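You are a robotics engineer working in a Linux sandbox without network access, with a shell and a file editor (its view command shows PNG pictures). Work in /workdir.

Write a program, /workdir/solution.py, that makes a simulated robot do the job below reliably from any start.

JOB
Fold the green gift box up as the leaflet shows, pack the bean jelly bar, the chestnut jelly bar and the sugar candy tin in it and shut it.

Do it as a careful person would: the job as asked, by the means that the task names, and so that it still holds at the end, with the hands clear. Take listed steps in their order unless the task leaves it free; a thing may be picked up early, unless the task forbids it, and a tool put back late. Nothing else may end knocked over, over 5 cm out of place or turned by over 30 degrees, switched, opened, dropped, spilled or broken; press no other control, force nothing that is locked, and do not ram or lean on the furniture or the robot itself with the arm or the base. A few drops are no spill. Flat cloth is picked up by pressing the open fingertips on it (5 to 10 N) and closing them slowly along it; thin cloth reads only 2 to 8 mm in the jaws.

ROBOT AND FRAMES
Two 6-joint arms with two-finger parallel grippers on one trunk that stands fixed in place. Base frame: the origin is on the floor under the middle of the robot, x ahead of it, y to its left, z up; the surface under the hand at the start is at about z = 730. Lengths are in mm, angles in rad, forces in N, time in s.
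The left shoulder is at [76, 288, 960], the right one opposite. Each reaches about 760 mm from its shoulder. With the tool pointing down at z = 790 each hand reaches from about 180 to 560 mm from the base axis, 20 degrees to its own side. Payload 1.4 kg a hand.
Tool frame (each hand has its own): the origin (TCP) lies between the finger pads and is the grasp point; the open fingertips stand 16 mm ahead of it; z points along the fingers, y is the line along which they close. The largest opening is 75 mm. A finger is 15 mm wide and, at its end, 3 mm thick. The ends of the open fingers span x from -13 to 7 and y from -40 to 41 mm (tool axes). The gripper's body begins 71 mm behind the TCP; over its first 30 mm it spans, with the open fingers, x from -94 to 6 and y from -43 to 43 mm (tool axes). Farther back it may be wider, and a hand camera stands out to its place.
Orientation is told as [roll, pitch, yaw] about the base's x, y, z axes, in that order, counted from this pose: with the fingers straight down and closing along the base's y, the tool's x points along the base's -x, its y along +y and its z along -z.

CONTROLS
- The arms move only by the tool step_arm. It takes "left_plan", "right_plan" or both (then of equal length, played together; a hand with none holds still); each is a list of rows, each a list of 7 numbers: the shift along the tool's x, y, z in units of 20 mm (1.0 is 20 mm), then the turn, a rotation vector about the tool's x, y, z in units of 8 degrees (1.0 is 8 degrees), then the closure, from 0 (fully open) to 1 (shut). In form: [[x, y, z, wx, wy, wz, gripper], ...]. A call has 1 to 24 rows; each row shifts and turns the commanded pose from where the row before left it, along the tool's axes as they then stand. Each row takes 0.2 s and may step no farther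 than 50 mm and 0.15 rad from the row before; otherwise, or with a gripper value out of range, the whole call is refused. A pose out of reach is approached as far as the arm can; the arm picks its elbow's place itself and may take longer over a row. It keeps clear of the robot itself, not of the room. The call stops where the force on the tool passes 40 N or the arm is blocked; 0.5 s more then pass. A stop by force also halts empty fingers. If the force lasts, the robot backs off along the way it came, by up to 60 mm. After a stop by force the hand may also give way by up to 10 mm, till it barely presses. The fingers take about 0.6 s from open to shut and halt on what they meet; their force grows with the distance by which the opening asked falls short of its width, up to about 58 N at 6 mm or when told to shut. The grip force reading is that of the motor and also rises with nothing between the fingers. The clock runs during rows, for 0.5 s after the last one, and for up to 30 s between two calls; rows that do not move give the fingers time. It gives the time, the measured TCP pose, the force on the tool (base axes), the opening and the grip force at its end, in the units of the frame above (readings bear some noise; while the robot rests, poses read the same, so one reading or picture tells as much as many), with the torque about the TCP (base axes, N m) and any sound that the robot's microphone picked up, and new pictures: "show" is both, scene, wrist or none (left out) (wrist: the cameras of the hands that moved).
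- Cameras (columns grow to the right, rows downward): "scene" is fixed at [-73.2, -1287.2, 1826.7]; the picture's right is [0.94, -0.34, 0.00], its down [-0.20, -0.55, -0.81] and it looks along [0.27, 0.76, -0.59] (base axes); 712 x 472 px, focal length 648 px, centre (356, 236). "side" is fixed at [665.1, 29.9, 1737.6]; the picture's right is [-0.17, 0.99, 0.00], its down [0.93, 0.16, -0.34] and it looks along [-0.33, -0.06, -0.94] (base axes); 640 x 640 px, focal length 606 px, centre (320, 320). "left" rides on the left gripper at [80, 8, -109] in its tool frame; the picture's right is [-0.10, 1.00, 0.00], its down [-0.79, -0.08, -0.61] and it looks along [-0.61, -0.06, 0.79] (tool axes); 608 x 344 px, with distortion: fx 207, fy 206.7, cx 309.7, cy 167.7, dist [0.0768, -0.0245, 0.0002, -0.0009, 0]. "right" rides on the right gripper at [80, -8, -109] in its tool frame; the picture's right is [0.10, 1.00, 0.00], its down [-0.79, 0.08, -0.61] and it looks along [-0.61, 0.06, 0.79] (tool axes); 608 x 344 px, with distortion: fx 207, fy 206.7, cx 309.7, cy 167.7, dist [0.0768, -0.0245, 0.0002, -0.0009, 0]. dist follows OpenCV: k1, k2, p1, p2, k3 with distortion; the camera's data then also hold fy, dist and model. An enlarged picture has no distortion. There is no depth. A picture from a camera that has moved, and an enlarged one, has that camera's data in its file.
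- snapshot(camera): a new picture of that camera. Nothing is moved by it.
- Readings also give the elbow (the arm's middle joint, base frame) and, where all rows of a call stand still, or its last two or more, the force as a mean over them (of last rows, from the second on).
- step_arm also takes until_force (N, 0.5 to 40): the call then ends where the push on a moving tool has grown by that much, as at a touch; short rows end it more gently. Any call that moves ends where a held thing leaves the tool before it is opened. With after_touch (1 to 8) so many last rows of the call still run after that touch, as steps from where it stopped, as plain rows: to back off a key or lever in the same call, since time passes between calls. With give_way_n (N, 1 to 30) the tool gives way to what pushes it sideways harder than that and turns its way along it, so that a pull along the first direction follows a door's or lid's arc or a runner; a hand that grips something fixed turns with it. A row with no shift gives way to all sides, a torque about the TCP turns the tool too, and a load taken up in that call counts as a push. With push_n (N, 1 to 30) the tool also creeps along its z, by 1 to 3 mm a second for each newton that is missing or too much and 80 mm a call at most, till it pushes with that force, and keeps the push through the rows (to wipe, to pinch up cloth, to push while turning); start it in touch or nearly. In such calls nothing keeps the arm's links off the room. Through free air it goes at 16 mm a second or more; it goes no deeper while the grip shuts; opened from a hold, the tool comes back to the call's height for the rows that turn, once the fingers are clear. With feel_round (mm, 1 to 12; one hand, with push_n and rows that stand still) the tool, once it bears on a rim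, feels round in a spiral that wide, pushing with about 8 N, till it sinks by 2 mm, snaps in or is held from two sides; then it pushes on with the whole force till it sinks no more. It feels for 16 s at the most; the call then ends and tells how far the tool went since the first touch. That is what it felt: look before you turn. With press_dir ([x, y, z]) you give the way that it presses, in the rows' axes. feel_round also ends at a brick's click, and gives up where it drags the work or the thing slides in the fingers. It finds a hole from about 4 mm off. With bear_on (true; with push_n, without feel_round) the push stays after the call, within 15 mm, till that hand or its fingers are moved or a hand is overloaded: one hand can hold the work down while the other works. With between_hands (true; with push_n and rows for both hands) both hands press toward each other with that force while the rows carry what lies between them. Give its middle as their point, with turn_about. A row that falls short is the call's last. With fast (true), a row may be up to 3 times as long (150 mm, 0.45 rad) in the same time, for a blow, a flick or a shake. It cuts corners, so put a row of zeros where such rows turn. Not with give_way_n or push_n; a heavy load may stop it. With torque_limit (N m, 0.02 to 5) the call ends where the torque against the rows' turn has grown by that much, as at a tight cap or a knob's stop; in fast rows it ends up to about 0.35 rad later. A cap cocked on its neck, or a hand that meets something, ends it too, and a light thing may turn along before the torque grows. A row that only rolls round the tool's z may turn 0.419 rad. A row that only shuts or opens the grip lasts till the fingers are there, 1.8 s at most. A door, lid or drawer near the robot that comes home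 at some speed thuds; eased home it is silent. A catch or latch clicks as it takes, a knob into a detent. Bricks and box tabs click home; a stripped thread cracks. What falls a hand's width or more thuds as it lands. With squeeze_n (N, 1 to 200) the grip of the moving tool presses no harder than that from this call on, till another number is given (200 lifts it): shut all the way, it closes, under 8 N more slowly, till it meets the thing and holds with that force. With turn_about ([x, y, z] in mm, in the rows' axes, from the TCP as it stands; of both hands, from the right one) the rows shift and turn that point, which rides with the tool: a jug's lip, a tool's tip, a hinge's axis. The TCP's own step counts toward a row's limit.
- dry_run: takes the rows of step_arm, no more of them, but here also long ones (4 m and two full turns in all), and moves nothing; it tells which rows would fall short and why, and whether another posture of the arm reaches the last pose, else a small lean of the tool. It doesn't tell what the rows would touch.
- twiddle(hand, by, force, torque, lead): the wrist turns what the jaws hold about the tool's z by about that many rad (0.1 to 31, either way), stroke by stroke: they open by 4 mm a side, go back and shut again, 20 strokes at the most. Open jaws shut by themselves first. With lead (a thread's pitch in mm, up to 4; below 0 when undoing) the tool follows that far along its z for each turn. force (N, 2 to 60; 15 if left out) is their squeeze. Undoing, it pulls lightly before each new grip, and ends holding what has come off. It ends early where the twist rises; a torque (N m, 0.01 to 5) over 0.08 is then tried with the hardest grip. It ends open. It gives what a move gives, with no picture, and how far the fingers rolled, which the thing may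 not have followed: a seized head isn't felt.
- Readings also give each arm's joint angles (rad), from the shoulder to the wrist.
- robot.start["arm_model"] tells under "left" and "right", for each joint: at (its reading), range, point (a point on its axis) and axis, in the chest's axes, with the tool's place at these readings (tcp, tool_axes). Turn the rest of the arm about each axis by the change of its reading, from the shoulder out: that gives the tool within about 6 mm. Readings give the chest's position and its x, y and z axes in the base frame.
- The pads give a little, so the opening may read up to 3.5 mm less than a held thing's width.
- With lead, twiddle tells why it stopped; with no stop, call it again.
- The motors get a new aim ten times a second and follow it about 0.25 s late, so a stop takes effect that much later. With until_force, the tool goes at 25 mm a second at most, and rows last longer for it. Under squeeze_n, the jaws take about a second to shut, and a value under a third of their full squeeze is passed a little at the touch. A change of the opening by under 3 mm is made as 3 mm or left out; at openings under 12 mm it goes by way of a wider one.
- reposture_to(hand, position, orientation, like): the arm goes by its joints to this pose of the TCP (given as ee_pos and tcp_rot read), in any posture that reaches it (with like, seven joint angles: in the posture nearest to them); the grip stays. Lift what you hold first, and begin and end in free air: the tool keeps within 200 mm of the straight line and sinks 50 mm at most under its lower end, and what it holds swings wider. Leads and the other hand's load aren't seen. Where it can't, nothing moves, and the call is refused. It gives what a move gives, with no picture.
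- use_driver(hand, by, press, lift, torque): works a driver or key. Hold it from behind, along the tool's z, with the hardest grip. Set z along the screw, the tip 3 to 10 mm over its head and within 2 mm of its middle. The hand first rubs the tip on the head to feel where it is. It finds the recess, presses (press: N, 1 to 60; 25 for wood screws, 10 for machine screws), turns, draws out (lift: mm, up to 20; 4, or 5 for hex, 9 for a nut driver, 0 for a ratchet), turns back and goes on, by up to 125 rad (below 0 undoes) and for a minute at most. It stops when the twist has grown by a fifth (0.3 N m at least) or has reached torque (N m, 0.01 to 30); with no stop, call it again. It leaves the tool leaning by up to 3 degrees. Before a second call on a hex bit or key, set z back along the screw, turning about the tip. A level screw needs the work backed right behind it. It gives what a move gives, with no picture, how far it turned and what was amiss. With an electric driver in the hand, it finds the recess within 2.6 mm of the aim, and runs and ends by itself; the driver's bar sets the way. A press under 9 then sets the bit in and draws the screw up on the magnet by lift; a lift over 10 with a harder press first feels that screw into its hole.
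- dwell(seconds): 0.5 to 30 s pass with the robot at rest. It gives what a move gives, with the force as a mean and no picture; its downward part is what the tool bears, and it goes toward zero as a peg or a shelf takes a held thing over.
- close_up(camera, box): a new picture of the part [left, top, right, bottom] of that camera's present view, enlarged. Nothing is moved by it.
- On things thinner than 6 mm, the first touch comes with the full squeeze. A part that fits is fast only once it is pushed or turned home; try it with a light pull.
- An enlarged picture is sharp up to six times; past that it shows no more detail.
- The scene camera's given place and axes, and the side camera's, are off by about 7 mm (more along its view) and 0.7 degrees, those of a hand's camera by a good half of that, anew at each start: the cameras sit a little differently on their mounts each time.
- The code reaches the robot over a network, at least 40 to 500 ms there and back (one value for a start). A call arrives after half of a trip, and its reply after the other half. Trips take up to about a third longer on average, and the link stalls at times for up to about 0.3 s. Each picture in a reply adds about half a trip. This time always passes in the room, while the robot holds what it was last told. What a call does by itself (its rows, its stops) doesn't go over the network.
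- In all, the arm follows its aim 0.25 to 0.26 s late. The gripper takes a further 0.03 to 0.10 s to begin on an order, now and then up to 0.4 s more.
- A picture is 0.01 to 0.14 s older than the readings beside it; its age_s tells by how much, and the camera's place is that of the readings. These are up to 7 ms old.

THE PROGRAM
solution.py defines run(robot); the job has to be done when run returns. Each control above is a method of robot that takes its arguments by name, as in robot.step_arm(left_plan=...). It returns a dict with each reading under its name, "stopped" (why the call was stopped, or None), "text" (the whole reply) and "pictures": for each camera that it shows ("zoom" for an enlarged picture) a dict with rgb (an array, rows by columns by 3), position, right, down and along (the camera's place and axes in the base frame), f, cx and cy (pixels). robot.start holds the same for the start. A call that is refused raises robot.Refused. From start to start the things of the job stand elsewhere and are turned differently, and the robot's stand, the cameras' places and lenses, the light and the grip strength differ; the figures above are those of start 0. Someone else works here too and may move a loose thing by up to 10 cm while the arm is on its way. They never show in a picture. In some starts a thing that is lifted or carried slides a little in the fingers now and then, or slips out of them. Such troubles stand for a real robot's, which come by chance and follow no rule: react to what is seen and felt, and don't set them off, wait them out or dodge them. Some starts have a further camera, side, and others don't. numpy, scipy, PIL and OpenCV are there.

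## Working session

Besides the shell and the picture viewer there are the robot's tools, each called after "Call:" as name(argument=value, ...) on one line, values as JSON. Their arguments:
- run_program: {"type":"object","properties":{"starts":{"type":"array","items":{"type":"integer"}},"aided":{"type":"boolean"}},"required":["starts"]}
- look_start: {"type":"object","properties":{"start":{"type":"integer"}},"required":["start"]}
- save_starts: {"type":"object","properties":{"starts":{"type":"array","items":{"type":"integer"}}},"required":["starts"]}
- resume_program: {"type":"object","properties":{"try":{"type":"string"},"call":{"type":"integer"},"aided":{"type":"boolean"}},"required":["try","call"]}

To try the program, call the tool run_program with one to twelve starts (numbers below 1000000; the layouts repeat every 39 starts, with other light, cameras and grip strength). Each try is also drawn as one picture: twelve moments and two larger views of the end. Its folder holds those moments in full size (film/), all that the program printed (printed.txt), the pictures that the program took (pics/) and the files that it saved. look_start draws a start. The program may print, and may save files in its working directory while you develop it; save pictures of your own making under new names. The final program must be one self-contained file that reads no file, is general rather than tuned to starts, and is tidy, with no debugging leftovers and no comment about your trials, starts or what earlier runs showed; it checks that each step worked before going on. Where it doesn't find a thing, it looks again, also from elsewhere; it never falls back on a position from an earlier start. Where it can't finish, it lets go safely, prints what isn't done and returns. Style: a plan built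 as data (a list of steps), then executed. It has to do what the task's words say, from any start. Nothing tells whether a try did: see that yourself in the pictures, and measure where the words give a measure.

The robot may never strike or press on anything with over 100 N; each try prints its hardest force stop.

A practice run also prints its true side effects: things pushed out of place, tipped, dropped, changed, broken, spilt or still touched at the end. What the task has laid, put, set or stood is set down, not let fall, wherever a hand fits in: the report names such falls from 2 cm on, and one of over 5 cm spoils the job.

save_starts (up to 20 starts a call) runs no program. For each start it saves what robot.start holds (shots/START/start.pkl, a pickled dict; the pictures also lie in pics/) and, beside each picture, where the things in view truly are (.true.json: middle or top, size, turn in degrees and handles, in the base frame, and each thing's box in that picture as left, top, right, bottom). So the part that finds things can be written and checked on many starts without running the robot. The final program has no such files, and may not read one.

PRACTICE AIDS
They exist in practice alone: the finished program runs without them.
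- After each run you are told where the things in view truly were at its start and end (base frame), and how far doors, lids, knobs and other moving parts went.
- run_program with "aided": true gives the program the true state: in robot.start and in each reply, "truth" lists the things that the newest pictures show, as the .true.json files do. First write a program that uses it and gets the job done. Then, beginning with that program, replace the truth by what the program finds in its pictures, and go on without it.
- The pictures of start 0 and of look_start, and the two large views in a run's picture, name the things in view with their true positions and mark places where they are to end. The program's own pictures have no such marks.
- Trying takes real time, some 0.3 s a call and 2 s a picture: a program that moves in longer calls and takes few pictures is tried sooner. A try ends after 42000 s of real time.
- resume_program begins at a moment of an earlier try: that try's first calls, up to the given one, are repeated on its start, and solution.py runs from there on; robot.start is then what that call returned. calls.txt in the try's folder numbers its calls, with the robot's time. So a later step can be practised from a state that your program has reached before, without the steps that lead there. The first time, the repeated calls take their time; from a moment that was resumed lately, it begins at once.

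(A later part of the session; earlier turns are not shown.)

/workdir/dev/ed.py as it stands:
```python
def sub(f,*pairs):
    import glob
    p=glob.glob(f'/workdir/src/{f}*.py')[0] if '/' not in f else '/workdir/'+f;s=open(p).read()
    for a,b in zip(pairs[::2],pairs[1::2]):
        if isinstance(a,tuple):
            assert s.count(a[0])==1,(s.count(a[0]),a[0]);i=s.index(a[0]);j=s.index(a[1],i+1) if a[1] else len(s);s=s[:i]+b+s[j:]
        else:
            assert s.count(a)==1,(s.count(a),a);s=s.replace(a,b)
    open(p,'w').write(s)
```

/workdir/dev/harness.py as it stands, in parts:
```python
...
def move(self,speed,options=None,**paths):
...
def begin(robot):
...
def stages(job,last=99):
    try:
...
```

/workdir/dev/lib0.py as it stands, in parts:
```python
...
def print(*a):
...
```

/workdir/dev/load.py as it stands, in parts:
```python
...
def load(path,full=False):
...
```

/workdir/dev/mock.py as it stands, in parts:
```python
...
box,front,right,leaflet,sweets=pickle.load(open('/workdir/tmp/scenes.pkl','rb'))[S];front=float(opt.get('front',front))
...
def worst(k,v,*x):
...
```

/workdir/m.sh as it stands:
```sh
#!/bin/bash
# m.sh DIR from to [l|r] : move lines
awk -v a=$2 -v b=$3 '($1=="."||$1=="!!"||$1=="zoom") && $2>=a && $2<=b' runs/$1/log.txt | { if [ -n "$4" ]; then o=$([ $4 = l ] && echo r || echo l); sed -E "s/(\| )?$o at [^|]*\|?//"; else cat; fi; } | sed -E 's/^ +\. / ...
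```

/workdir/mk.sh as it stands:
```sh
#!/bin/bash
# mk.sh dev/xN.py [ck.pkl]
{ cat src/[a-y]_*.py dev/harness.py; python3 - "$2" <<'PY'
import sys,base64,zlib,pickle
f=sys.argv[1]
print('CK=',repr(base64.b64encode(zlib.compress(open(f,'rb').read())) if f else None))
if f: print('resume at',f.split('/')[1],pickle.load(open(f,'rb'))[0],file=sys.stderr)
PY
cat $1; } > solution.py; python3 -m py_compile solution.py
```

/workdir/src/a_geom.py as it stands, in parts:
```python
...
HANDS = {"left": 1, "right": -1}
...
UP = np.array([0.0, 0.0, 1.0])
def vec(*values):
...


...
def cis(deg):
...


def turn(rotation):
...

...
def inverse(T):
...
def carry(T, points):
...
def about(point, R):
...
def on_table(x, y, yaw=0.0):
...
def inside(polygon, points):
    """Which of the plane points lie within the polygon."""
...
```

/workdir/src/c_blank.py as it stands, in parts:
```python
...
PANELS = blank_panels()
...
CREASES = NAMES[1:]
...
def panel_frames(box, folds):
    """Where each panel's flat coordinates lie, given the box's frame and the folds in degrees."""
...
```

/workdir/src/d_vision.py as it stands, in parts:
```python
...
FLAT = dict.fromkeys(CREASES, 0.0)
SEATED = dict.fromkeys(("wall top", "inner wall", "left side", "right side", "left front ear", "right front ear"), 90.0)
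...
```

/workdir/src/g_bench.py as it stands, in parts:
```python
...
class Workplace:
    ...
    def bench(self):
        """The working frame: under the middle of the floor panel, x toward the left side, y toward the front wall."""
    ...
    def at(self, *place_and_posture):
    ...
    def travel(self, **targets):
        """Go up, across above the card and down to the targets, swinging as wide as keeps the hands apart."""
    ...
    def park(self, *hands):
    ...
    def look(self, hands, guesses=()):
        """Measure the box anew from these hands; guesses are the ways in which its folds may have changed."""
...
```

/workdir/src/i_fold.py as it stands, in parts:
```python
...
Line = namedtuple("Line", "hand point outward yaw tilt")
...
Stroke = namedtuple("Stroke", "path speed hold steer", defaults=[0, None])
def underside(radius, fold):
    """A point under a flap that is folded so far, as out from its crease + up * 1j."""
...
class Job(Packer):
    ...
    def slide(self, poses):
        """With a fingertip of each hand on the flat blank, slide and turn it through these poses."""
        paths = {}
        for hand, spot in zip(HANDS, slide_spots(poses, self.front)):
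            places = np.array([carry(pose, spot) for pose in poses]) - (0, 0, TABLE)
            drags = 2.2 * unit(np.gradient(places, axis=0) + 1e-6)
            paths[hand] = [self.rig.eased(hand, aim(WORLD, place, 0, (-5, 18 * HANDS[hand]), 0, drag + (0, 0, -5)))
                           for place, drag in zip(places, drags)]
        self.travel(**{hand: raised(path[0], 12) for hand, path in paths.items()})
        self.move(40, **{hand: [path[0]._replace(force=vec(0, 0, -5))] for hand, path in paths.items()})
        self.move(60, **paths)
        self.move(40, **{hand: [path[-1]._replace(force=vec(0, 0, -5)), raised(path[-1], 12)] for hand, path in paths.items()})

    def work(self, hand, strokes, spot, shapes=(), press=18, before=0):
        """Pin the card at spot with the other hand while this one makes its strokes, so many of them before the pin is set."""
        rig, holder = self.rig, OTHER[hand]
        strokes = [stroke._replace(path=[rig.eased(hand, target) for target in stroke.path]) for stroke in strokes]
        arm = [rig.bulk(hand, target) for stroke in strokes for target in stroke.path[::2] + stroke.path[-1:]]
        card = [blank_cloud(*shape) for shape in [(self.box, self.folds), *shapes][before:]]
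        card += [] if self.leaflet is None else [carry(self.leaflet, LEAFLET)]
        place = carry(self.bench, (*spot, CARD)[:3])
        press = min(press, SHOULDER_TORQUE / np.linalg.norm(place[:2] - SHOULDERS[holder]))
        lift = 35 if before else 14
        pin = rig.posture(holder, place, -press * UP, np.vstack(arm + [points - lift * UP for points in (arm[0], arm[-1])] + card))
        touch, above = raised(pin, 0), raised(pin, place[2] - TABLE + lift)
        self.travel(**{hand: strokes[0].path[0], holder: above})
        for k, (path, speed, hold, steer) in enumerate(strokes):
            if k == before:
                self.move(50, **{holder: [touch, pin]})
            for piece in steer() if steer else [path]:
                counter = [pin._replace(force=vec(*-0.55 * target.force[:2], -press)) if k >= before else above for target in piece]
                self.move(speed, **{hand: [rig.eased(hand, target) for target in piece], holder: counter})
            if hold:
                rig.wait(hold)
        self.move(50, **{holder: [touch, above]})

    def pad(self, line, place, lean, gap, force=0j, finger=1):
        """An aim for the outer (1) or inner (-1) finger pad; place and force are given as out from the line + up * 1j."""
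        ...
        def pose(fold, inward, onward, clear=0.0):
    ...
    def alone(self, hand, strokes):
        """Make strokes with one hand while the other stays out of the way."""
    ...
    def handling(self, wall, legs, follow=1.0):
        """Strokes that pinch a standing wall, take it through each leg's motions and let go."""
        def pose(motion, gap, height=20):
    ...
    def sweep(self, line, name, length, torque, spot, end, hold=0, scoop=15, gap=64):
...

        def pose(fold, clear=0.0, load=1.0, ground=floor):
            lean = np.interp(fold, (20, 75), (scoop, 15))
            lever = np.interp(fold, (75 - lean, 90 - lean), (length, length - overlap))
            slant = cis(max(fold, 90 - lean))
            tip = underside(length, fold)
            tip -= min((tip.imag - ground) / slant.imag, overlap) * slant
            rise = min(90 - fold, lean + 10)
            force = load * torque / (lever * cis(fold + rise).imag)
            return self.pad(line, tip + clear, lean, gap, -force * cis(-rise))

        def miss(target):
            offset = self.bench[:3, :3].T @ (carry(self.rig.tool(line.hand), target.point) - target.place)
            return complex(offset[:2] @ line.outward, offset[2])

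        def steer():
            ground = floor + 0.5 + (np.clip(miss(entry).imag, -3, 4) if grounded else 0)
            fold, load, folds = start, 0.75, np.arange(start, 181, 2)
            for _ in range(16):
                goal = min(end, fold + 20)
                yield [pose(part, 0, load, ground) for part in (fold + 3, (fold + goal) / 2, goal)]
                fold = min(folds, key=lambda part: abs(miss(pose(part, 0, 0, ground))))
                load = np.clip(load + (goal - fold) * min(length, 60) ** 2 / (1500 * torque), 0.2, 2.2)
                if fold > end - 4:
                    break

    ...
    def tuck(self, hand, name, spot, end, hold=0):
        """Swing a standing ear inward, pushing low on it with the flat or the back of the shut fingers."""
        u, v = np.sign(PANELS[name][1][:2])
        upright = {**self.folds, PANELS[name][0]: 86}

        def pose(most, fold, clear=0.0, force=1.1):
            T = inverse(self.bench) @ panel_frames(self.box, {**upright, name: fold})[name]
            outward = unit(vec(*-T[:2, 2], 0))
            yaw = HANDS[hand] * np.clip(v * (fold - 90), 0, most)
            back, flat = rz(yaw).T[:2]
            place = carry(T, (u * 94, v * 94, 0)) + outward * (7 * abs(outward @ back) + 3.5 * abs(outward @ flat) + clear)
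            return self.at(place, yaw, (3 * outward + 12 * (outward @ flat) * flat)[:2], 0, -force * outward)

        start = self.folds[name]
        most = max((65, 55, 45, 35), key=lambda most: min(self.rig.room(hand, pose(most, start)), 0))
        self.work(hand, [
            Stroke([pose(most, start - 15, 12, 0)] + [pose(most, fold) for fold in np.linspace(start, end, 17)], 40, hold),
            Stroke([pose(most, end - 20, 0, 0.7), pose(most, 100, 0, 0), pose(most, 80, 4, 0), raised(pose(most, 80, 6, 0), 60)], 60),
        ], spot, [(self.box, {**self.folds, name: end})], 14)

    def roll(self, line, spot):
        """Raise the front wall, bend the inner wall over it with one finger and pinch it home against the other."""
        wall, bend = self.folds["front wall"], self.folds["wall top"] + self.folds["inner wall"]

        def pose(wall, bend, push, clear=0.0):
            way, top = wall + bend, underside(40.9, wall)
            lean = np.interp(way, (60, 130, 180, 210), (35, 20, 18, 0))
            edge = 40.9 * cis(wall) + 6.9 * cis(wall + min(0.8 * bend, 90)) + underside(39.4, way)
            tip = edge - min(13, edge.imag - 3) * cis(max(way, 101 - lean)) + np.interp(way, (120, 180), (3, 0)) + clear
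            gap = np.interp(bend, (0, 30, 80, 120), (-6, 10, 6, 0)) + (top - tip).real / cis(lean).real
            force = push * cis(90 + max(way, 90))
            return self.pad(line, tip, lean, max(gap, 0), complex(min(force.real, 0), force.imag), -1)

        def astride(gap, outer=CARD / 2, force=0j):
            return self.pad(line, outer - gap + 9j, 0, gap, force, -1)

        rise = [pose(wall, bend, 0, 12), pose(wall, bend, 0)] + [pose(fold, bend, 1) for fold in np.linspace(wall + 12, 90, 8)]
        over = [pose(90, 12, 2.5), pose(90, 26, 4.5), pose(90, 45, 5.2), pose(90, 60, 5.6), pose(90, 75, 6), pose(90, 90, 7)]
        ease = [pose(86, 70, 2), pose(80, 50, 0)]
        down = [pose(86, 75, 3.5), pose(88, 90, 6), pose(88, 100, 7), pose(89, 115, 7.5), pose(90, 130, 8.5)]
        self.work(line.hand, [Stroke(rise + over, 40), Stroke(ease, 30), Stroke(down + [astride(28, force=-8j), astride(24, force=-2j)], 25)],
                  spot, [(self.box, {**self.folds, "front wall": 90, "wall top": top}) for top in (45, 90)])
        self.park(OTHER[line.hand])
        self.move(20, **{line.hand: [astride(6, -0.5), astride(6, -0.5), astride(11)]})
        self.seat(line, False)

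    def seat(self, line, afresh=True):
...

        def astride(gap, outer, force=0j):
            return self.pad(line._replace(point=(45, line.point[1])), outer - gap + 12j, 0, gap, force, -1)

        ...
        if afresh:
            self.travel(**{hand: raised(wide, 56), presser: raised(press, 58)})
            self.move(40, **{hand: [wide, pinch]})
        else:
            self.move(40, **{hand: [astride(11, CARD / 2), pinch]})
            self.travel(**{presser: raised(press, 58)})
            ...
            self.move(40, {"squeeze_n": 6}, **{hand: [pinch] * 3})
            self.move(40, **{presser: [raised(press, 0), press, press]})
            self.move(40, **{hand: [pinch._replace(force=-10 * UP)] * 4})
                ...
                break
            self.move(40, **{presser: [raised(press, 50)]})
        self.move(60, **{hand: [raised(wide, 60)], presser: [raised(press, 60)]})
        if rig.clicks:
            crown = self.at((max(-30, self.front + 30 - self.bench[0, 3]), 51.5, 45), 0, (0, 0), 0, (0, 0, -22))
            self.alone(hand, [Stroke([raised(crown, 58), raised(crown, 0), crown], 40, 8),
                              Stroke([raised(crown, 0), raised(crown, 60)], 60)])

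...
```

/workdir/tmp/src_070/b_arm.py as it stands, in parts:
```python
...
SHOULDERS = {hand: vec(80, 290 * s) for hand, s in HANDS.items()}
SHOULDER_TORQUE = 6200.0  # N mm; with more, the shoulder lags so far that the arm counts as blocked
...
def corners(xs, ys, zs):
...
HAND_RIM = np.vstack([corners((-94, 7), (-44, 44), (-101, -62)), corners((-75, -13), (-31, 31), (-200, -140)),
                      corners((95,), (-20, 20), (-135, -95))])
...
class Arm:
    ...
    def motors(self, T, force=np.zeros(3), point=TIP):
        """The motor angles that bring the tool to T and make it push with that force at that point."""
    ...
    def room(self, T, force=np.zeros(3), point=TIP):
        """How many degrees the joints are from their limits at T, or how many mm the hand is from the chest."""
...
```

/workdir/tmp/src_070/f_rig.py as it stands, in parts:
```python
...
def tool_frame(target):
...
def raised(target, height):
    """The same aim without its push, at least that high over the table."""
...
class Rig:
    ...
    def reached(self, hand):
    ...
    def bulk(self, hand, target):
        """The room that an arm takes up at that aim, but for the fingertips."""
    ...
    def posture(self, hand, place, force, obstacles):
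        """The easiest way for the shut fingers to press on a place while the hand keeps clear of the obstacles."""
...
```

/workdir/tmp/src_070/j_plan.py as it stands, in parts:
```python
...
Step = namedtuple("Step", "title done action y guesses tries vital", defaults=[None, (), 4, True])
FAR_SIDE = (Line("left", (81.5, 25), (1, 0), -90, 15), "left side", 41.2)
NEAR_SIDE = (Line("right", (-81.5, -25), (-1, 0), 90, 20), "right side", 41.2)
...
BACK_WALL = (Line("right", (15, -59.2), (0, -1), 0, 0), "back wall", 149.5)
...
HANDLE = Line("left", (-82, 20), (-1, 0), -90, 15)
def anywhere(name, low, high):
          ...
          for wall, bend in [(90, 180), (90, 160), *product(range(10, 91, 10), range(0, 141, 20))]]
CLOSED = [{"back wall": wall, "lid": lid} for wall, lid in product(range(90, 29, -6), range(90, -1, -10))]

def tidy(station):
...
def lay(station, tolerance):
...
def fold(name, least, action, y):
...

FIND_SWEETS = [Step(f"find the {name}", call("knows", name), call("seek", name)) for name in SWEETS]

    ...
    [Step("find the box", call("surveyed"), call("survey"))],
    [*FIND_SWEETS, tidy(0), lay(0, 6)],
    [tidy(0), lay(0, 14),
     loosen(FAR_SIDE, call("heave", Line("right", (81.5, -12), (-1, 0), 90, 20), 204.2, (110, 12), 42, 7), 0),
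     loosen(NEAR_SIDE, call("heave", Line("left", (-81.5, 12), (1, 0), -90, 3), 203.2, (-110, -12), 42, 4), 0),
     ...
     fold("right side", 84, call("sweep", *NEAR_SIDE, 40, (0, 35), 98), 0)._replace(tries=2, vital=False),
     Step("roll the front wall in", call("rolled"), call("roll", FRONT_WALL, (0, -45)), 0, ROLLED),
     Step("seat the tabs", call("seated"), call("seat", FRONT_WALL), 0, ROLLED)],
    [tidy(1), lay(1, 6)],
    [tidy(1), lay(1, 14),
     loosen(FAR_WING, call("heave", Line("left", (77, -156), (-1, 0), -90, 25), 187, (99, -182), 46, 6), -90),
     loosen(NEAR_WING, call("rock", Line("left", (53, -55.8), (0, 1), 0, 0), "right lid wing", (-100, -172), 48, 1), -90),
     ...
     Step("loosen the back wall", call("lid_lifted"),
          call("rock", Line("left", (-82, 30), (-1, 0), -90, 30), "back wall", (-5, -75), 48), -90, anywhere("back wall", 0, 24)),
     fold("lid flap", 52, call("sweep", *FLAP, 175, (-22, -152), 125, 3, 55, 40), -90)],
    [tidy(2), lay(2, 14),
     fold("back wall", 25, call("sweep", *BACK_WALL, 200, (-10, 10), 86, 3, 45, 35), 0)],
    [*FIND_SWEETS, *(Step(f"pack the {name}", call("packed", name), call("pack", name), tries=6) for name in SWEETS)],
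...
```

```bash
cd /workdir && ./m.sh 070_start13 332 364 l; echo; ./m.sh 070_start13 316 332 r; echo; ./m.sh 070_start13 43 57; echo;  ./m.sh 070_start13 221 250
```

```text
335 l at [155 -120 3] aim [156 -114 4] f[0 0 -2] F[0 -2 4] g63 
336 l at [155 -108 7] aim [156 -102 6] f[0 3 1] F[-2 -6 2] g63 
337 l at [155 -108 8] aim [156 -102 7] f[0 3 1] F[-2 -5 1] g63 
338 l at [155 -107 8] aim [156 -102 7] f[0 3 2] F[-1 -6 3] g63 
339 l at [155 -107 9] aim [156 -101 8] f[0 4 2] F[-2 -5 1] g63 
340 l at [155 -105 14] aim [156 -94 15] f[0 3 2] F[-1 -6 0] g63 
341 l at [155 -103 17] aim [156 -91 17] f[0 4 2] F[-1 -8 0] g63 
342 l at [155 -99 22] aim [156 -88 19] f[0 5 2] F[-1 -8 2] g64 
343 l at [172 -25 51] aim [156 -84 21] f[0 7 2] F[0 1 -1] g63 
344 l at [151 -51 7] aim [156 -60 12] f[0 2 -5] F[1 0 2] g63 
346 l at [157 -95 48] aim [156 -96 48] f[0 0 0] F[0 1 -1] g63 
353 l at [158 -101 15] aim [156 -101 14] f[0 0 0] F[-1 -3 2] g63 
354 l at [158 -77 25] aim [156 -85 20] f[0 3 1] F[-1 -5 0] g63 
355 l at [158 -69 23] aim [156 -70 20] f[0 3 -1] F[2 -1 3] g63 
356 l at [159 -65 20] aim [156 -64 17] f[0 2 -2] F[-1 -4 4] g63 
357 l at [158 -61 15] aim [156 -61 13] f[0 2 -3] F[-2 -4 4] g63 
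358 l at [159 -60 13] aim [156 -60 12] f[0 2 -3] F[0 -3 4] g63 
360 l at [158 -96 48] aim [156 -96 48] f[0 0 0] F[1 0 -2] g63 

319 r at [171 117 1] aim [170 114 4] f[0 0 -2] F[-2 4 2] g63 
320 r at [173 104 9] aim [170 102 7] f[0 -3 1] F[0 4 -2] g63 
321 r at [173 100 15] aim [170 94 15] f[0 -2 1] F[-1 5 -2] g63 
322 r at [172 95 21] aim [170 88 19] f[0 -3 1] F[0 6 -2] g63 
323 r at [173 81 27] aim [170 82 21] f[0 -5 1] F[1 3 0] g63 
324 r at [173 75 26] aim [170 73 21] f[0 -4 -1] F[-1 6 2] g63 
325 r at [173 64 23] aim [170 68 20] f[0 -4 -2] F[-1 4 3] g63 
326 r at [173 56 14] aim [170 61 14] f[0 -2 -4] F[0 2 2] g63 
328 r at [170 99 49] aim [170 96 48] f[0 0 0] F[1 -2 -2] g63 

45 l at [-134 -2 4] aim [-130 0 3] f[0 0 -5] F[-1 -1 9] g0 | r at [113 -66 3] aim [110 -60 3] f[0 0 -5] F[0 1 7] g0
46 l at [-128 18 3] aim [-119 30 3] f[1 2 -5] F[-3 -3 7] g0 | r at [108 -79 4] aim [102 -82 3] f[-1 -2 -5] F[2 2 6] g0
47 l at [-118 28 12] aim [-119 30 12] f[0 0 0] F[0 0 0] g0 | r at [103 -81 11] aim [102 -82 12] f[0 0 0] F[0 1 0] g0
52 l at [-135 -23 3] aim [-130 -20 3] f[0 0 -5] F[-2 -2 8] g0 | r at [113 -66 3] aim [110 -60 3] f[0 0 -5] F[1 -1 7] g0
53 l at [-136 -18 3] aim [-129 -6 3] f[0 2 -5] F[-2 -4 8] g0 | r at [111 -70 4] aim [105 -73 3] f[-1 -2 -5] F[3 4 5] g0
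54 l at [-128 -7 12] aim [-129 -6 12] f[0 0 0] F[0 0 0] g0 | r at [107 -73 11] aim [105 -73 12] f[0 0 0] F[1 0 -1] g0

223 r at [49 -2 2] aim [45 0 3] f[0 0 -14] F[1 -3 15] g0
225 l at [-28 -2 41] aim [-26 0 46] f[0 0 -7] F[-1 -2 6] g40 | r at [48 -2 2] aim [45 0 3] f[0 0 -14] F[0 0 15] g0
226 l at [-52 -1 68] aim [-49 0 69] f[0 0 0] F[-2 -3 1] g28 | r at [48 -2 2] aim [45 0 3] f[0 0 -14] F[0 0 15] g0
227 l at [-37 -1 7] aim [-37 0 9] f[0 0 -2] F[0 0 0] g25 | r at [48 -2 2] aim [45 0 3] f[0 0 -14] F[0 0 16] g0
228 r at [45 3 20] aim [45 0 17] f[0 0 0] F[0 1 0] g0
230 l at [-50 -1 10] aim [-50 0 9] f[0 0 0] F[0 -1 1] g11
231 l at [-52 45 11] aim [-53 45 12] f[0 0 0] F[2 1 -1] g9
233 l at [-52 45 11] aim [-53 45 12] f[0 0 0] F[0 0 0] g9
234 r at [-35 -73 18] aim [-52 -62 46] f[0 0 -13] F[-1 -1 14] g0
235 l at [-52 45 8] aim [-53 45 12] f[0 0 -10] F[1 1 10] g9
236 l at [-38 45 14] aim [-40 45 12] f[0 0 0] F[0 -1 0] g25
237 r at [-53 -59 54] aim [-52 -62 50] f[0 0 0] F[0 2 -1] g0
 !! 238 heard: click, click
238 l at [-52 43 11] aim [-53 45 12] f[0 0 0] F[1 1 0] g9
239 r at [-37 -74 20] aim [-52 -62 46] f[0 0 -13] F[-3 0 11] g0
240 l at [-53 43 8] aim [-53 45 12] f[0 0 -10] F[1 1 10] g9
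241 l at [-38 45 14] aim [-40 45 12] f[0 0 0] F[-1 -1 0] g25
242 l at [-38 45 60] aim [-40 45 60] f[0 0 0] F[1 2 -1] g25 | r at [-53 -60 63] aim [-52 -62 60] f[0 0 0] F[-1 0 -1] g0
245 l at [-52 -31 41] aim [-51 -30 45] f[0 0 -22] F[2 0 23] g0
247 l at [-49 -31 59] aim [-51 -30 60] f[0 0 0] F[-1 -1 -2] g0
```

```bash
cd /workdir && ./m.sh 070_start7 243 263; echo;  ./m.sh 070_start16 248 270; echo; ./m.sh 070_start18 221 248; sed -n '226,243p' runs/070_start13/calls.txt | cut -c1-150
```

```text
243 r at [46 1 17] aim [45 0 17] f[0 0 0] F[0 0 0] g0
246 l at [-48 0 6] aim [-50 0 9] f[0 0 0] F[0 0 -1] g11
247 l at [-52 46 8] aim [-53 45 12] f[0 0 0] F[0 0 0] g8
249 l at [-52 47 8] aim [-53 45 12] f[0 0 0] F[0 -1 0] g8
250 r at [-36 -70 21] aim [-52 -62 46] f[0 0 -13] F[-1 -1 15] g0
251 l at [-54 47 3] aim [-53 45 12] f[0 0 -10] F[1 1 10] g8
252 l at [-37 48 9] aim [-40 45 12] f[0 0 0] F[-1 -1 1] g25
253 r at [-53 -62 51] aim [-52 -62 50] f[0 0 0] F[-1 2 2] g0
254 l at [-51 45 8] aim [-53 45 12] f[0 0 0] F[-1 0 0] g9
255 r at [-39 -69 22] aim [-52 -62 46] f[0 0 -13] F[-3 -1 15] g0
256 l at [-52 46 5] aim [-53 45 12] f[0 0 -10] F[0 1 9] g9
 !! 257 heard: click, click
257 l at [-36 48 11] aim [-40 45 12] f[0 0 0] F[-1 1 1] g25
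258 l at [-37 47 56] aim [-40 45 60] f[0 0 0] F[0 0 -1] g25 | r at [-52 -62 60] aim [-52 -62 60] f[0 0 0] F[1 0 -1] g0
261 l at [-50 -29 41] aim [-51 -30 45] f[0 0 -22] F[1 0 23] g0
263 l at [-49 -28 58] aim [-51 -30 60] f[0 0 0] F[0 1 0] g0

248 l at [-37 1 4] aim [-37 0 10] f[0 0 -2] F[3 1 -2] g24 | r at [46 -4 1] aim [45 0 3] f[0 0 -16] F[-1 1 19] g0
249 r at [48 -5 12] aim [45 0 17] f[0 0 0] F[1 1 -2] g0
252 l at [-52 -1 8] aim [-50 0 10] f[0 0 0] F[0 0 -1] g10
253 l at [-53 46 13] aim [-53 45 13] f[0 0 0] F[0 1 0] g9
255 l at [-53 45 13] aim [-53 45 13] f[0 0 0] F[1 1 0] g9
256 r at [-43 -63 33] aim [-52 -62 47] f[0 0 -17] F[-2 2 19] g0
257 l at [-54 45 9] aim [-53 45 13] f[0 0 -10] F[2 1 9] g9
258 l at [-40 45 13] aim [-40 45 13] f[0 0 0] F[-1 -1 1] g25
259 r at [-53 -61 52] aim [-52 -62 51] f[0 0 0] F[1 0 2] g0
260 l at [-53 45 13] aim [-53 45 13] f[0 0 0] F[2 1 0] g9
 !! 261 heard: click, click
261 r at [-50 -64 42] aim [-52 -62 47] f[0 0 -17] F[0 1 18] g0
262 l at [-53 44 10] aim [-53 45 13] f[0 0 -10] F[3 1 11] g9
263 l at [-39 45 14] aim [-40 45 13] f[0 0 0] F[-2 -1 0] g25
264 l at [-40 45 59] aim [-40 45 61] f[0 0 0] F[0 0 0] g25 | r at [-53 -60 62] aim [-52 -62 61] f[0 0 0] F[0 0 -2] g0
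267 l at [-54 -32 40] aim [-51 -30 46] f[0 0 -22] F[1 0 21] g0
269 l at [-52 -31 60] aim [-51 -30 61] f[0 0 0] F[1 0 0] g0

221 l at [-38 -1 5] aim [-37 0 9] f[0 0 -2] F[-1 -1 0] g24 | r at [48 -2 2] aim [45 0 3] f[0 0 -13] F[0 2 17] g0
222 r at [47 -2 15] aim [45 0 17] f[0 0 0] F[0 1 -1] g0
225 l at [-52 -2 9] aim [-50 0 9] f[0 0 0] F[0 0 -1] g11
226 l at [-53 46 13] aim [-53 45 12] f[0 0 0] F[0 0 1] g9
228 l at [-53 46 13] aim [-53 45 12] f[0 0 0] F[0 1 0] g9
229 r at [-30 -72 5] aim [-52 -47 46] f[0 0 -13] F[1 0 8] g0
230 l at [-55 46 11] aim [-53 45 12] f[0 0 -10] F[1 0 11] g9
231 l at [-39 46 15] aim [-40 45 12] f[0 0 0] F[-3 -4 1] g25
232 r at [-53 -46 51] aim [-52 -47 50] f[0 0 0] F[0 2 0] g0
233 l at [-52 46 14] aim [-53 45 12] f[0 0 0] F[4 4 -1] g9
234 r at [-31 -72 5] aim [-52 -47 46] f[0 0 -13] F[1 0 10] g0
235 l at [-54 46 7] aim [-53 45 12] f[0 0 -10] F[0 0 8] g9
236 l at [-39 46 13] aim [-40 45 12] f[0 0 0] F[-2 -2 0] g25
237 r at [-52 -46 51] aim [-52 -47 50] f[0 0 0] F[0 0 -1] g0
238 l at [-53 44 12] aim [-53 45 12] f[0 0 0] F[-1 0 0] g9
239 r at [-32 -72 5] aim [-52 -47 46] f[0 0 -13] F[0 0 8] g0
 !! 240 heard: click, click
240 l at [-55 45 3] aim [-53 45 12] f[0 0 -10] F[1 1 8] g9
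241 l at [-40 46 13] aim [-40 45 12] f[0 0 0] F[-1 -1 0] g24
242 l at [-40 45 61] aim [-40 45 60] f[0 0 0] F[0 1 -1] g24 | r at [-53 -45 60] aim [-52 -47 60] f[0 0 0] F[0 0 -1] g0
245 l at [-53 -31 42] aim [-51 -30 45] f[0 0 -22] F[1 0 23] g0
247 l at [-50 -31 60] aim [-51 -30 60] f[0 0 0] F[1 1 -2] g0
226 546.8 s step_arm
227 552.0 s step_arm
228 554.6 s step_arm
229 558.8 s step_arm
230 562.0 s step_arm
231 565.3 s step_arm
232 570.6 s step_arm
233 572.4 s step_arm
234 575.2 s step_arm
235 577.8 s step_arm
236 580.2 s step_arm
237 582.4 s step_arm
238 584.4 s step_arm
239 587.0 s step_arm
240 589.6 s step_arm
241 592.0 s step_arm
242 594.2 s step_arm
243 599.4 s step_arm
```

```bash
cd /workdir && python3 - <<'EOF'
exec(open('dev/ed.py').read())
sub('i',
('''        self.move(40, **{hand: [path[0]._replace(force=vec(0, 0, -5))]''','    def work('),
'''        self.move(40, **{hand: [path[0]._replace(force=-5 * UP)] for hand, path in paths.items()})
        goals = {hand: self.rig.reached(hand).place + path[-1].place - path[0].place for hand, path in paths.items()}
        self.move(60, **paths)
        lags = {hand: np.clip(goal - self.rig.reached(hand).place, -15, 15) * (1, 1, 0) for hand, goal in goals.items()}
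        self.move(30, **{hand: [path[-1]._replace(place=path[-1].place + lags[hand])] for hand, path in paths.items()})
        self.move(40, **{hand: [path[-1]._replace(force=-5 * UP), raised(path[-1], 12)] for hand, path in paths.items()})

''',
('''        def pose(fold, clear=0.0, load=1.0, ground=floor):''','''        def miss(target):'''),
'''        def pose(fold, clear=0.0, load=1.0, ground=floor):
            """The edge clings to the pad till the flap is steep; only then can the finger slide down on it."""
            lean = np.interp(fold, (20, 75), (scoop, 15))
            lever = np.interp(fold, (75 - lean, 90 - lean), (length, length - overlap))
            slant = cis(max(fold, 90 - lean))
            first, most = (min((underside(length, part).imag - ground) / slant.imag, overlap) for part in (start, fold))
            depth = min(most, np.interp(fold + scoop, (65, 90), (max(first, length / 8), overlap)))
            rise = min(80 - fold, lean + 15) if fold < 90 - lean else 90 - fold
            force = load * torque / (lever * cis(fold + rise).imag)
            return self.pad(line, underside(length, fold) - depth * slant + clear, lean, gap, -force * cis(-rise))

''',
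"(1500 * torque), 0.2, 2.2)","(1500 * torque), 0.2, 1.8)",
"yaw = HANDS[hand] * np.clip(v * (fold - 90), 0, most)","yaw = -u * np.clip(v * (fold - 90), 0, most)",
'''[astride(6, -0.5), astride(6, -0.5), astride(11)]})''','''[astride(6, -0.5)] * 8 + [astride(26, 6.5)]})''',
('''        def astride(gap, outer, force=0j):
            return self.pad(line._replace''','''            self.move(40, **{presser: [raised(press, 0), press, press]})'''),
'''        def crown():
            place = carry(self.bench, (np.clip(self.front + 24 - self.bench[0, 3], -62, -25), 53, 46))
            force = min(20, SHOULDER_TORQUE / np.linalg.norm(place[:2] - SHOULDERS[presser]))
            return rig.posture(presser, place, -force * UP, np.vstack([rig.bulk(hand, target) for target in (pinch, raised(wide, 56))]))

        pinch, wide = (self.pad(line._replace(point=(45, line.point[1])), outer - gap + 14j, 0, gap, 0j, -1)
                       for gap, outer in ((6, -0.5), (26, 6.5)))
        if afresh:
            self.park(presser)
            self.travel(**{hand: raised(wide, 56)})
        self.move(40, **{hand: [wide, pinch]})
        self.folds.update({"front wall": 90, **SEATED})
        self.travel(**{presser: raised(crown(), 70)})
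        for _ in range(4):
            self.move(40, {"squeeze_n": 6}, **{hand: [pinch] * 3})
            self.look([presser])
            press = crown()
            self.move(60, **{presser: [raised(press, 56)]})
''',
"self.move(40, **{presser: [raised(press, 50)]})","self.move(60, **{presser: [raised(press, 70)]})",
'''            crown = self.at((max(-30, self.front + 30 - self.bench[0, 3]), 51.5, 45), 0, (0, 0), 0, (0, 0, -22))
            self.alone(hand, [Stroke([raised(crown, 58), raised(crown, 0), crown], 40, 8),
                              Stroke([raised(crown, 0), raised(crown, 60)], 60)])''',
'''            press = self.at((max(-30, self.front + 30 - self.bench[0, 3]), 52, 45), 0, (0, 0), 0, (0, 0, -22))
            self.alone(hand, [Stroke([raised(press, 58), raised(press, 0), press], 40, 8),
                              Stroke([raised(press, 0), raised(press, 60)], 60)])''',
'''        self.work(line.hand, [Stroke(rise + over, 40)''','''        self.rig.clicks = 0
        self.work(line.hand, [Stroke(rise + over, 40)''')
sub('j',
'''CLOSED = [''','''RAISED = [{"back wall": wall, "lid": lid} for wall, lid in product(range(0, 57, 4), range(0, 37, 6))]
CLOSED = [''',
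'''FIND_SWEETS =''','''def ears(end, least, hand, spot, angle):
    return [fold(f"{side} {end} ear", least, call("tuck", hand, f"{side} {end} ear", spot, angle, 6), 0) for side in HANDS]


def touch_up(*steps):
    return [step._replace(tries=2, vital=False) for step in steps]


# A back ear that stands open lies over the back wall and keeps it down.
CLOSE_EARS = touch_up(*ears("back", 86, "left", (0, -170), 160))
FIND_SWEETS =''',
('''    [tidy(0), lay(0, 14),
     *(fold(f"{side} {end} ear"''','''     Step("roll the front wall in"'''),
'''    [tidy(0), lay(0, 14), *ears("front", 72, "left", (0, -80), 148), *ears("back", 72, "right", (0, 85), 157)],
    [tidy(0), lay(0, 14),
     Step("loosen the front wall", call("bent", "front wall", 5),
          call("rock", Line("right", (-82, -22), (-1, 0), 90, 30), "front wall", (-10, 76), 46), 0, anywhere("front wall", 0, 32)),
     *touch_up(fold("left side", 82, call("sweep", *FAR_SIDE, 40, (0, -35), 100), 0),
               fold("right side", 82, call("sweep", *NEAR_SIDE, 40, (0, 35), 100), 0)),
''',
'''    [tidy(1), lay(1, 14),
     Step("loosen the back wall"''','''    [tidy(1), lay(1, 14), *CLOSE_EARS,
     Step("loosen the back wall"''',
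'''(-5, -75), 48), -90, anywhere("back wall", 0, 24)),''','''(-5, -75), 48), -90, RAISED),''',
'''    [tidy(2), lay(2, 14),
     fold("back wall", 25, call("sweep", *BACK_WALL, 200, (-10, 10), 86, 3, 45, 35), 0)],''',
'''    [tidy(2), lay(2, 14),
     fold("back wall", 25, call("sweep", *BACK_WALL, 200, (-10, 10), 86, 3, 45, 35), 0)._replace(guesses=RAISED)],''',
"lay(0, 6)]","lay(0, 8)]")
EOF
cat dev/mock.py; cat > tmp/t.py <<'EOF'
exec(open('/workdir/dev/load.py').read())
job=Job.__new__(Job);job.box=on_table(386,76,-76);job.folds={**FLAT,'left side':80,'right side':84,**{n:88 for n in CREASES if 'ear' in n}}
for wall,name,ang,follow in [(Line("right", (-82, y), (-1, 0), 90, t),'front wall',46,f) for y,t,f in((-35,30,.7),(-22,30,.7),(-15,30,.7),(-22,30,.85),(-22,22,.7))]+[(Line("left", (-82, 30), (-1, 0), -90, 30), "back wall",48,.7),(HANDLE,'back wall',0,1)]:
    pivot, axis = carry(job.box, PANELS[name][1]), -job.box[:3, :3] @ np.radians(PANELS[name][2])
    leg=[about(pivot, turn(t*axis)) for t in (0,ang/2,ang)]
    st=job.handling(wall,[leg],follow);out=[]
    n='right back ear' if name=='front wall' else 'inner wall'
    g=corners(np.arange(-148,242,1),np.arange(-121,121,1),[1.5]);g=g[inside(PANELS[n][3],g[:,:2])]
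    for a,m in zip(st[0].path[1:2]+st[1].path,leg[:1]+leg):
        f=job.folds if name=='front wall' else {**job.folds,'front wall':90,**SEATED}
        P=carry(inverse(tool_frame(a))@panel_frames(m@job.box,f)[n],g);P=P[(abs(P[:,1])<a.gap/2+np.interp(-P[:,2],(-17,11,52),(3,8,26)))]
        out.append(round(P[:,0].min()-7,1) if len(P) else None)
    print(wall.point,wall.tilt,follow,out)
EOF
python3 tmp/t.py
```

```text
# offline kinematic check of the whole plan: mock.py START [first stage] [last] [front=..]
import os,sys,pickle,glob,time
exec(''.join(open(f).read() for f in sorted(glob.glob('/workdir/src/[a-y]_*.py'))))
np.set_printoptions(precision=0,suppress=True,linewidth=200)
S=int(sys.argv[1]);opt=dict(a.split('=') for a in sys.argv[2:])
box,front,right,leaflet,sweets=pickle.load(open('/workdir/tmp/scenes.pkl','rb'))[S];front=float(opt.get('front',front))
msg={};ENV=[[],[]]
def worst(k,v,*x):
    if v<msg.get(k,(1e9,))[0]: msg[k]=(round(v),*x)
class Mock:
    class Refused(Exception): pass
    start=pickle.load(open(f'/workdir/shots/{S}/start.pkl','rb'));t=0;g=dict(left=75,right=75);name=None
    def rep(s):
        r=dict(t=s.t,text='t:'+' click'*('roll' in step.title),stopped=None)
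        for h in HANDS:
            a=job.rig.aims[h];T=forward(h,job.rig.arms[h].motors(tool_frame(a)))
            r.update({h+'_ee_pos':T[:3,3],h+'_tcp_rot':Rotation.from_matrix(T[:3,:3]@DOWN).as_euler('xyz'),h+'_grip_width':max(a.gap,SWEETS[s.name].width if s.name else 0),h+'_contact_force':-a.force,h+'_joint angles':[0]*7})
        return r
    def step_arm(s,**kw):
        n=len(kw.get('left_plan') or kw['right_plan']);assert n<=24;s.t+=.2*n+.7;rig=job.rig
        sw=[carry(p,SWEETS[k].shape) for k,p in job.sweets.items() if k!=s.name];tree=cKDTree(np.vstack(sw))
        for t in np.linspace(.1,1,8):
            C={};SK={}
            for h in HANDS:
                a=TR[h][min(len(TR[h])-1,int(t*len(TR[h])))] if h+'_plan' in kw else rig.aims[h]
                T=tool_frame(a);P=carry(T,hand_cloud(round(a.gap)));q=rig.arms[h].motors(T,a.force,a.point)
                if rig.room(h,a)<-1: worst(h[0]+'q',rig.room(h,a),np.degrees(q),a.place)
                z=P[hand_cloud(round(a.gap))[:,2]<-30][:,2].min()-730
                if z<10: worst(h[0]+'table',z)
                C[h]=rig.bulk(h,a);SK[h]=skeleton(h,q)
                if (d:=leaflet_gap(leaflet,np.vstack([P,C[h]])))<15: worst(h[0]+'leaf',d)
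                if (d:=tree.query(P)[0].min())<(3 if s.name else 10): worst(h[0]+'sweet',d)
                if s.name:
                    B=blank_cloud(job.box,job.folds);B=B[B[:,2]>738]
                    if len(B) and (d:=cKDTree(B).query(P)[0].min())<5: worst(h[0]+'card',d,a.place)
                elif k>1 and 'lay' not in step.title: ENV[k>5].append(carry(inverse(job.box),np.vstack([P,C[h]])))
            if (d:=cKDTree(SK['left']).query(SK['right'])[0].min())<150: worst('skel',d)
            if (d:=cKDTree(C['left']).query(C['right'],distance_upper_bound=15)[0].min())<10: worst('hands',d)
        return s.rep()
    def dwell(s,seconds): s.t+=seconds;return s.rep()
    def reposture_to(s,**kw): return s.rep()
TR={};_rows=Rig.rows
def rows(self,hand,targets): TR[hand]=targets;return _rows(self,hand,targets)
Rig.rows=rows
_eased=Rig.eased
def eased(self,h,a):
    b=_eased(self,h,a);d=np.degrees(np.linalg.norm(rotvec(a.axes.T@b.axes)))
    if d>6 and a.place[2]<790 and not m.name: worst(h[0]+'eased',-d)
    return b
Rig.eased=eased
def _look(self,hands,guesses=()):
    t=step.title;n=t.split('the ')[-1]
    if t.startswith('loosen'): self.folds[n]=6 if n=='back wall' else 13
    if t.startswith('fold'): self.folds[n]={'lid flap':65,'back wall':38}.get(n,95 if 'wing' in n else 86);self.folds['lid']=6*(n=='back wall')
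    if t.startswith('shut'): self.folds.update(CLOSED[0])
    if t.startswith('roll'): self.folds.update(ROLLED[0])
Job.look=_look
_tr=Packer.transfer
def transfer(self,hand,name,goal,period):
    m.name=name;a=self.sweets[name];self.put=None;_tr(self,hand,name,goal,period);m.name=None
    take,put,hold=self.put;self.sweets[name]=tool_frame(put)@inverse(tool_frame(holding(frame(),0,*hold)))
    msg['mv']=(name[:4],hand[0],a[:2,3],goal[:2,3],hold,np.degrees(Rotation.from_matrix(take.axes@DOWN).as_euler('XYZ')),round(yaw_of(self.sweets[name])),'via',self.via)
Packer.transfer=transfer;Packer.inspect=lambda *a:0
_pa=Packer.passage
def passage(self,hand,name,*a): self.put=a;p=_pa(self,hand,name,*a);self.via=p[1].place-(0,0,734.5);return p
Packer.passage=passage
m=Mock();job=Job(m);step=PLAN[0][0];k=0
job.box,job.front,job.right,job.leaflet,job.sweets,job.in_sight=box,front,right,leaflet,sweets,True
job.stations=[job.settled(s) for s in STATIONS];job.park(*HANDS)
print('==',S,'front',front,'stations',[p[:2,3] for p in job.stations])
_take=take
def take(job,st):
    global step
    step=st;msg.clear();t=time.process_time();_take(job,st)
    if msg or 'v' in opt: print(f'{st.title[:22]:22} t{m.t:.0f} cpu{time.process_time()-t:.0f}',str(msg).replace('array','').replace("'",'').replace('.','').replace(', ',' ').replace('  ',' ').replace(',)',')').replace('([','[').replace('])',']'))
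for k,stage in enumerate(PLAN):
    if k>int(opt.get('last',99)): break
    f=complete(job,stage)
    if f: print('FAILED',f.title);break
print('t',round(m.t));pickle.dump([np.vstack(e) for e in ENV if e],open(f'/workdir/tmp/env{S}.pkl','wb'))
(-82, -35) 30 0.7 [np.float64(1.5), np.float64(1.9), np.float64(-1.7), np.float64(-5.3)]
(-82, -22) 30 0.7 [np.float64(12.7), np.float64(13.0), np.float64(8.6), np.float64(3.9)]
(-82, -15) 30 0.7 [np.float64(18.8), np.float64(19.1), np.float64(14.1), np.float64(8.8)]
(-82, -22) 30 0.85 [np.float64(12.7), np.float64(13.0), np.float64(10.8), np.float64(8.6)]
(-82, -22) 22 0.7 [np.float64(17.7), np.float64(17.8), np.float64(13.7), np.float64(9.3)]
(-82, 30) 30 0.7 [np.float64(2.1), np.float64(2.1), np.float64(-1.8), np.float64(-5.7)]
(-82, 20) 15 1 [np.float64(19.3), np.float64(19.3), np.float64(19.3), np.float64(19.3)]
```

```bash
cd /workdir && python3 - <<'EOF'
exec(open('dev/ed.py').read())
sub('j','(-82, -22)','(-82, -19)','Line("left", (-82, 30), (-1, 0), -90, 30)','Line("left", (-82, 18), (-1, 0), -90, 30)')
sub('dev/mock.py',"95 if 'wing' in n else 86)","95 if 'wing' in n else 85 if 'back ear' in n and k<5 else 87)")
EOF
(for s in 13 18; do python3 dev/mock.py $s; done > tmp/e1.txt 2>&1 & for s in 16 3; do python3 dev/mock.py $s; done > tmp/e2.txt 2>&1; wait); cat tmp/e1.txt tmp/e2.txt | cut -c1-200
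```

```text
== 13 front 194.0 stations [array([386.,  76.]), array([418.,  92.]), array([418.,  92.])]
move the sweets out of t22 cpu2 {mv: (suga r [445 -83] [ 522 -200] (0 0) [-0 0 -8] 0 via [ 469 -124  8])}
loosen the right side  t95 cpu1 {skel: (121)}
fold the left back ear t270 cpu1 {reased: (-25)}
loosen the front wall  t329 cpu1 {skel: (143)}
fold the left back ear t604 cpu1 {leased: (-15)}
pack the bean jelly ba t756 cpu1 {mv: (bean l [381 411] [439 64] (0 0) [-0 0 37] -13 via [399 288 49])}
pack the chestnut jell t777 cpu1 {mv: (ches l [314 320] [448 102] (0 0) [-0 0 21] -13 via [358 243 50])}
pack the sugar candy t t806 cpu2 {mv: (suga r [ 522 -200] [378 97] (-12 0) [ -0 -12  0] -13 via [ 510 -186  50])}
t 859
== 18 front 346.0 stations [array([407.,  76.]), array([418.,  92.]), array([418.,  92.])]
move the sweets out of t25 cpu1 {mv: (suga l [410  6] [384 320] (0 0) [-0 0 6] 0 via [398 116 10])}
lay the box within rea t45 cpu0 {reased: (-10)}
fold the left back ear t251 cpu1 {reased: (-30)}
fold the right back ea t280 cpu1 {skel: (149)}
loosen the front wall  t309 cpu1 {skel: (143)}
roll the front wall in t392 cpu2 {hands: (8)}
fold the left back ear t558 cpu1 {leased: (-15)}
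pack the bean jelly ba t710 cpu1 {mv: (bean l [633 344] [439 64] (-24 0) [ 13 -22 55] -13 via [563 245 52])}
pack the chestnut jell t734 cpu1 {mv: (ches l [511 438] [448 102] (0 0) [ -0  0 -48] -13 via [486 322 49])}
pack the sugar candy t t756 cpu2 {mv: (suga l [384 320] [378 97] (0 0) [-0 0 0] -13 via [379 243 50])}
t 809
== 16 front 158.0 stations [array([386., -54.]), array([418.,  92.]), array([398.,  70.])]
move the sweets out of t21 cpu2 {mv: (suga r [ 350 -218] [ 290 -264] (0 0) [ -0  0 -14] 0 via [ 326 -233  8])}
loosen the right side  t97 cpu1 {leased: (-15) skel: (139)}
fold the right front e t241 cpu1 {leased: (-10)}
fold the left back ear t272 cpu1 {reased: (-10)}
fold the left back ear t605 cpu1 {leased: (-15)}
pack the bean jelly ba t776 cpu1 {mv: (bean l [241 302] [427 49] (0 20) [-18 15 -28] 5 via [321 208 55])}
pack the chestnut jell t798 cpu1 {lleaf: (11) mv: (ches l [401 359] [424 88] (0 0) [-0 0 9] 5 via [406 264 49])}
pack the sugar candy t t830 cpu2 {mv: (suga r [ 290 -264] [359 62] (0 0) [-0 0 0] 5 via [ 284 -231  47])}
t 883
== 3 front 302.0 stations [array([388.,  76.]), array([418.,  92.]), array([418.,  92.])]
move the sweets out of t21 cpu1 {mv: (bean l [452 251] [413 349] (0 0) [ -0  0 -31] 0 via [436 286  8])}
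move the sweets out of t42 cpu1 {mv: (suga r [ 453 -110] [ 516 -212] (0 0) [-0 0 13] 0 via [ 472 -146  8])}
fold the left back ear t264 cpu1 {reased: (-25)}
loosen the front wall  t322 cpu1 {skel: (143)}
fold the left back ear t572 cpu1 {leased: (-15)}
pack the bean jelly ba t721 cpu1 {mv: (bean l [413 349] [439 64] (0 0) [-0 0 0] -13 via [419 249 50])}
pack the chestnut jell t745 cpu1 {mv: (ches l [578 278] [448 102] (0 0) [-0 0 90] -13 via [532 215 50])}
pack the sugar candy t t774 cpu2 {mv: (suga r [ 516 -212] [378 97] (-12 0) [ -0 -12  0] -13 via [ 506 -194  50])}
t 827
```

```bash
cd /workdir && python3 - <<'EOF'
exec(open('dev/ed.py').read())
sub('i',"key=lambda most: min(self.rig.room(hand, pose(most, start)), 0))","key=lambda most: min(1.5, *(self.rig.room(hand, pose(most, fold)) for fold in (start, end))))")
sub('dev/mock.py',"worst(h[0]+'eased',-d)","worst(h[0]+'eased',-d,np.degrees(self.arms[h].motors(tool_frame(a))),carry(tool_frame(a),HAND_RIM)[:,0].min().round())")
EOF
(for s in 13; do python3 dev/mock.py $s last=7; done > tmp/e1.txt 2>&1 & for s in 18; do python3 dev/mock.py $s last=7; done > tmp/e2.txt 2>&1; wait); cat tmp/e1.txt tmp/e2.txt | grep -v mv: | cut -c1-200
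```

```text
== 13 front 194.0 stations [array([386.,  76.]), array([418.,  92.]), array([418.,  92.])]
loosen the right side  t95 cpu1 {skel: (121)}
fold the left back ear t270 cpu1 {reased: (-25 [ 34 86 14 84 -3 -20] npfloat64(4240))}
loosen the front wall  t329 cpu1 {skel: (143)}
fold the left back ear t604 cpu1 {leased: (-15 [-40 86 14 88 12 28] npfloat64(3490))}
t 696
== 18 front 346.0 stations [array([407.,  76.]), array([418.,  92.]), array([418.,  92.])]
lay the box within rea t45 cpu0 {reased: (-10 [ 26 87 14 66 14 -27] npfloat64(4510))}
fold the left back ear t251 cpu1 {reased: (-30 [ 33 86 14 84 -3 -19] npfloat64(4450))}
fold the right back ea t280 cpu1 {skel: (149)}
loosen the front wall  t309 cpu1 {skel: (143)}
roll the front wall in t392 cpu2 {hands: (8)}
fold the left back ear t558 cpu1 {leased: (-15 [-40 86 14 88 12 28] npfloat64(3490))}
t 650
```

```bash
cd /workdir && cat > dev/all.py <<'EOF'
ZOOMS=('shut',)
def run(robot):
    stages(begin(robot))
EOF
./mk.sh dev/all.py && echo ok
```

```text
ok
```

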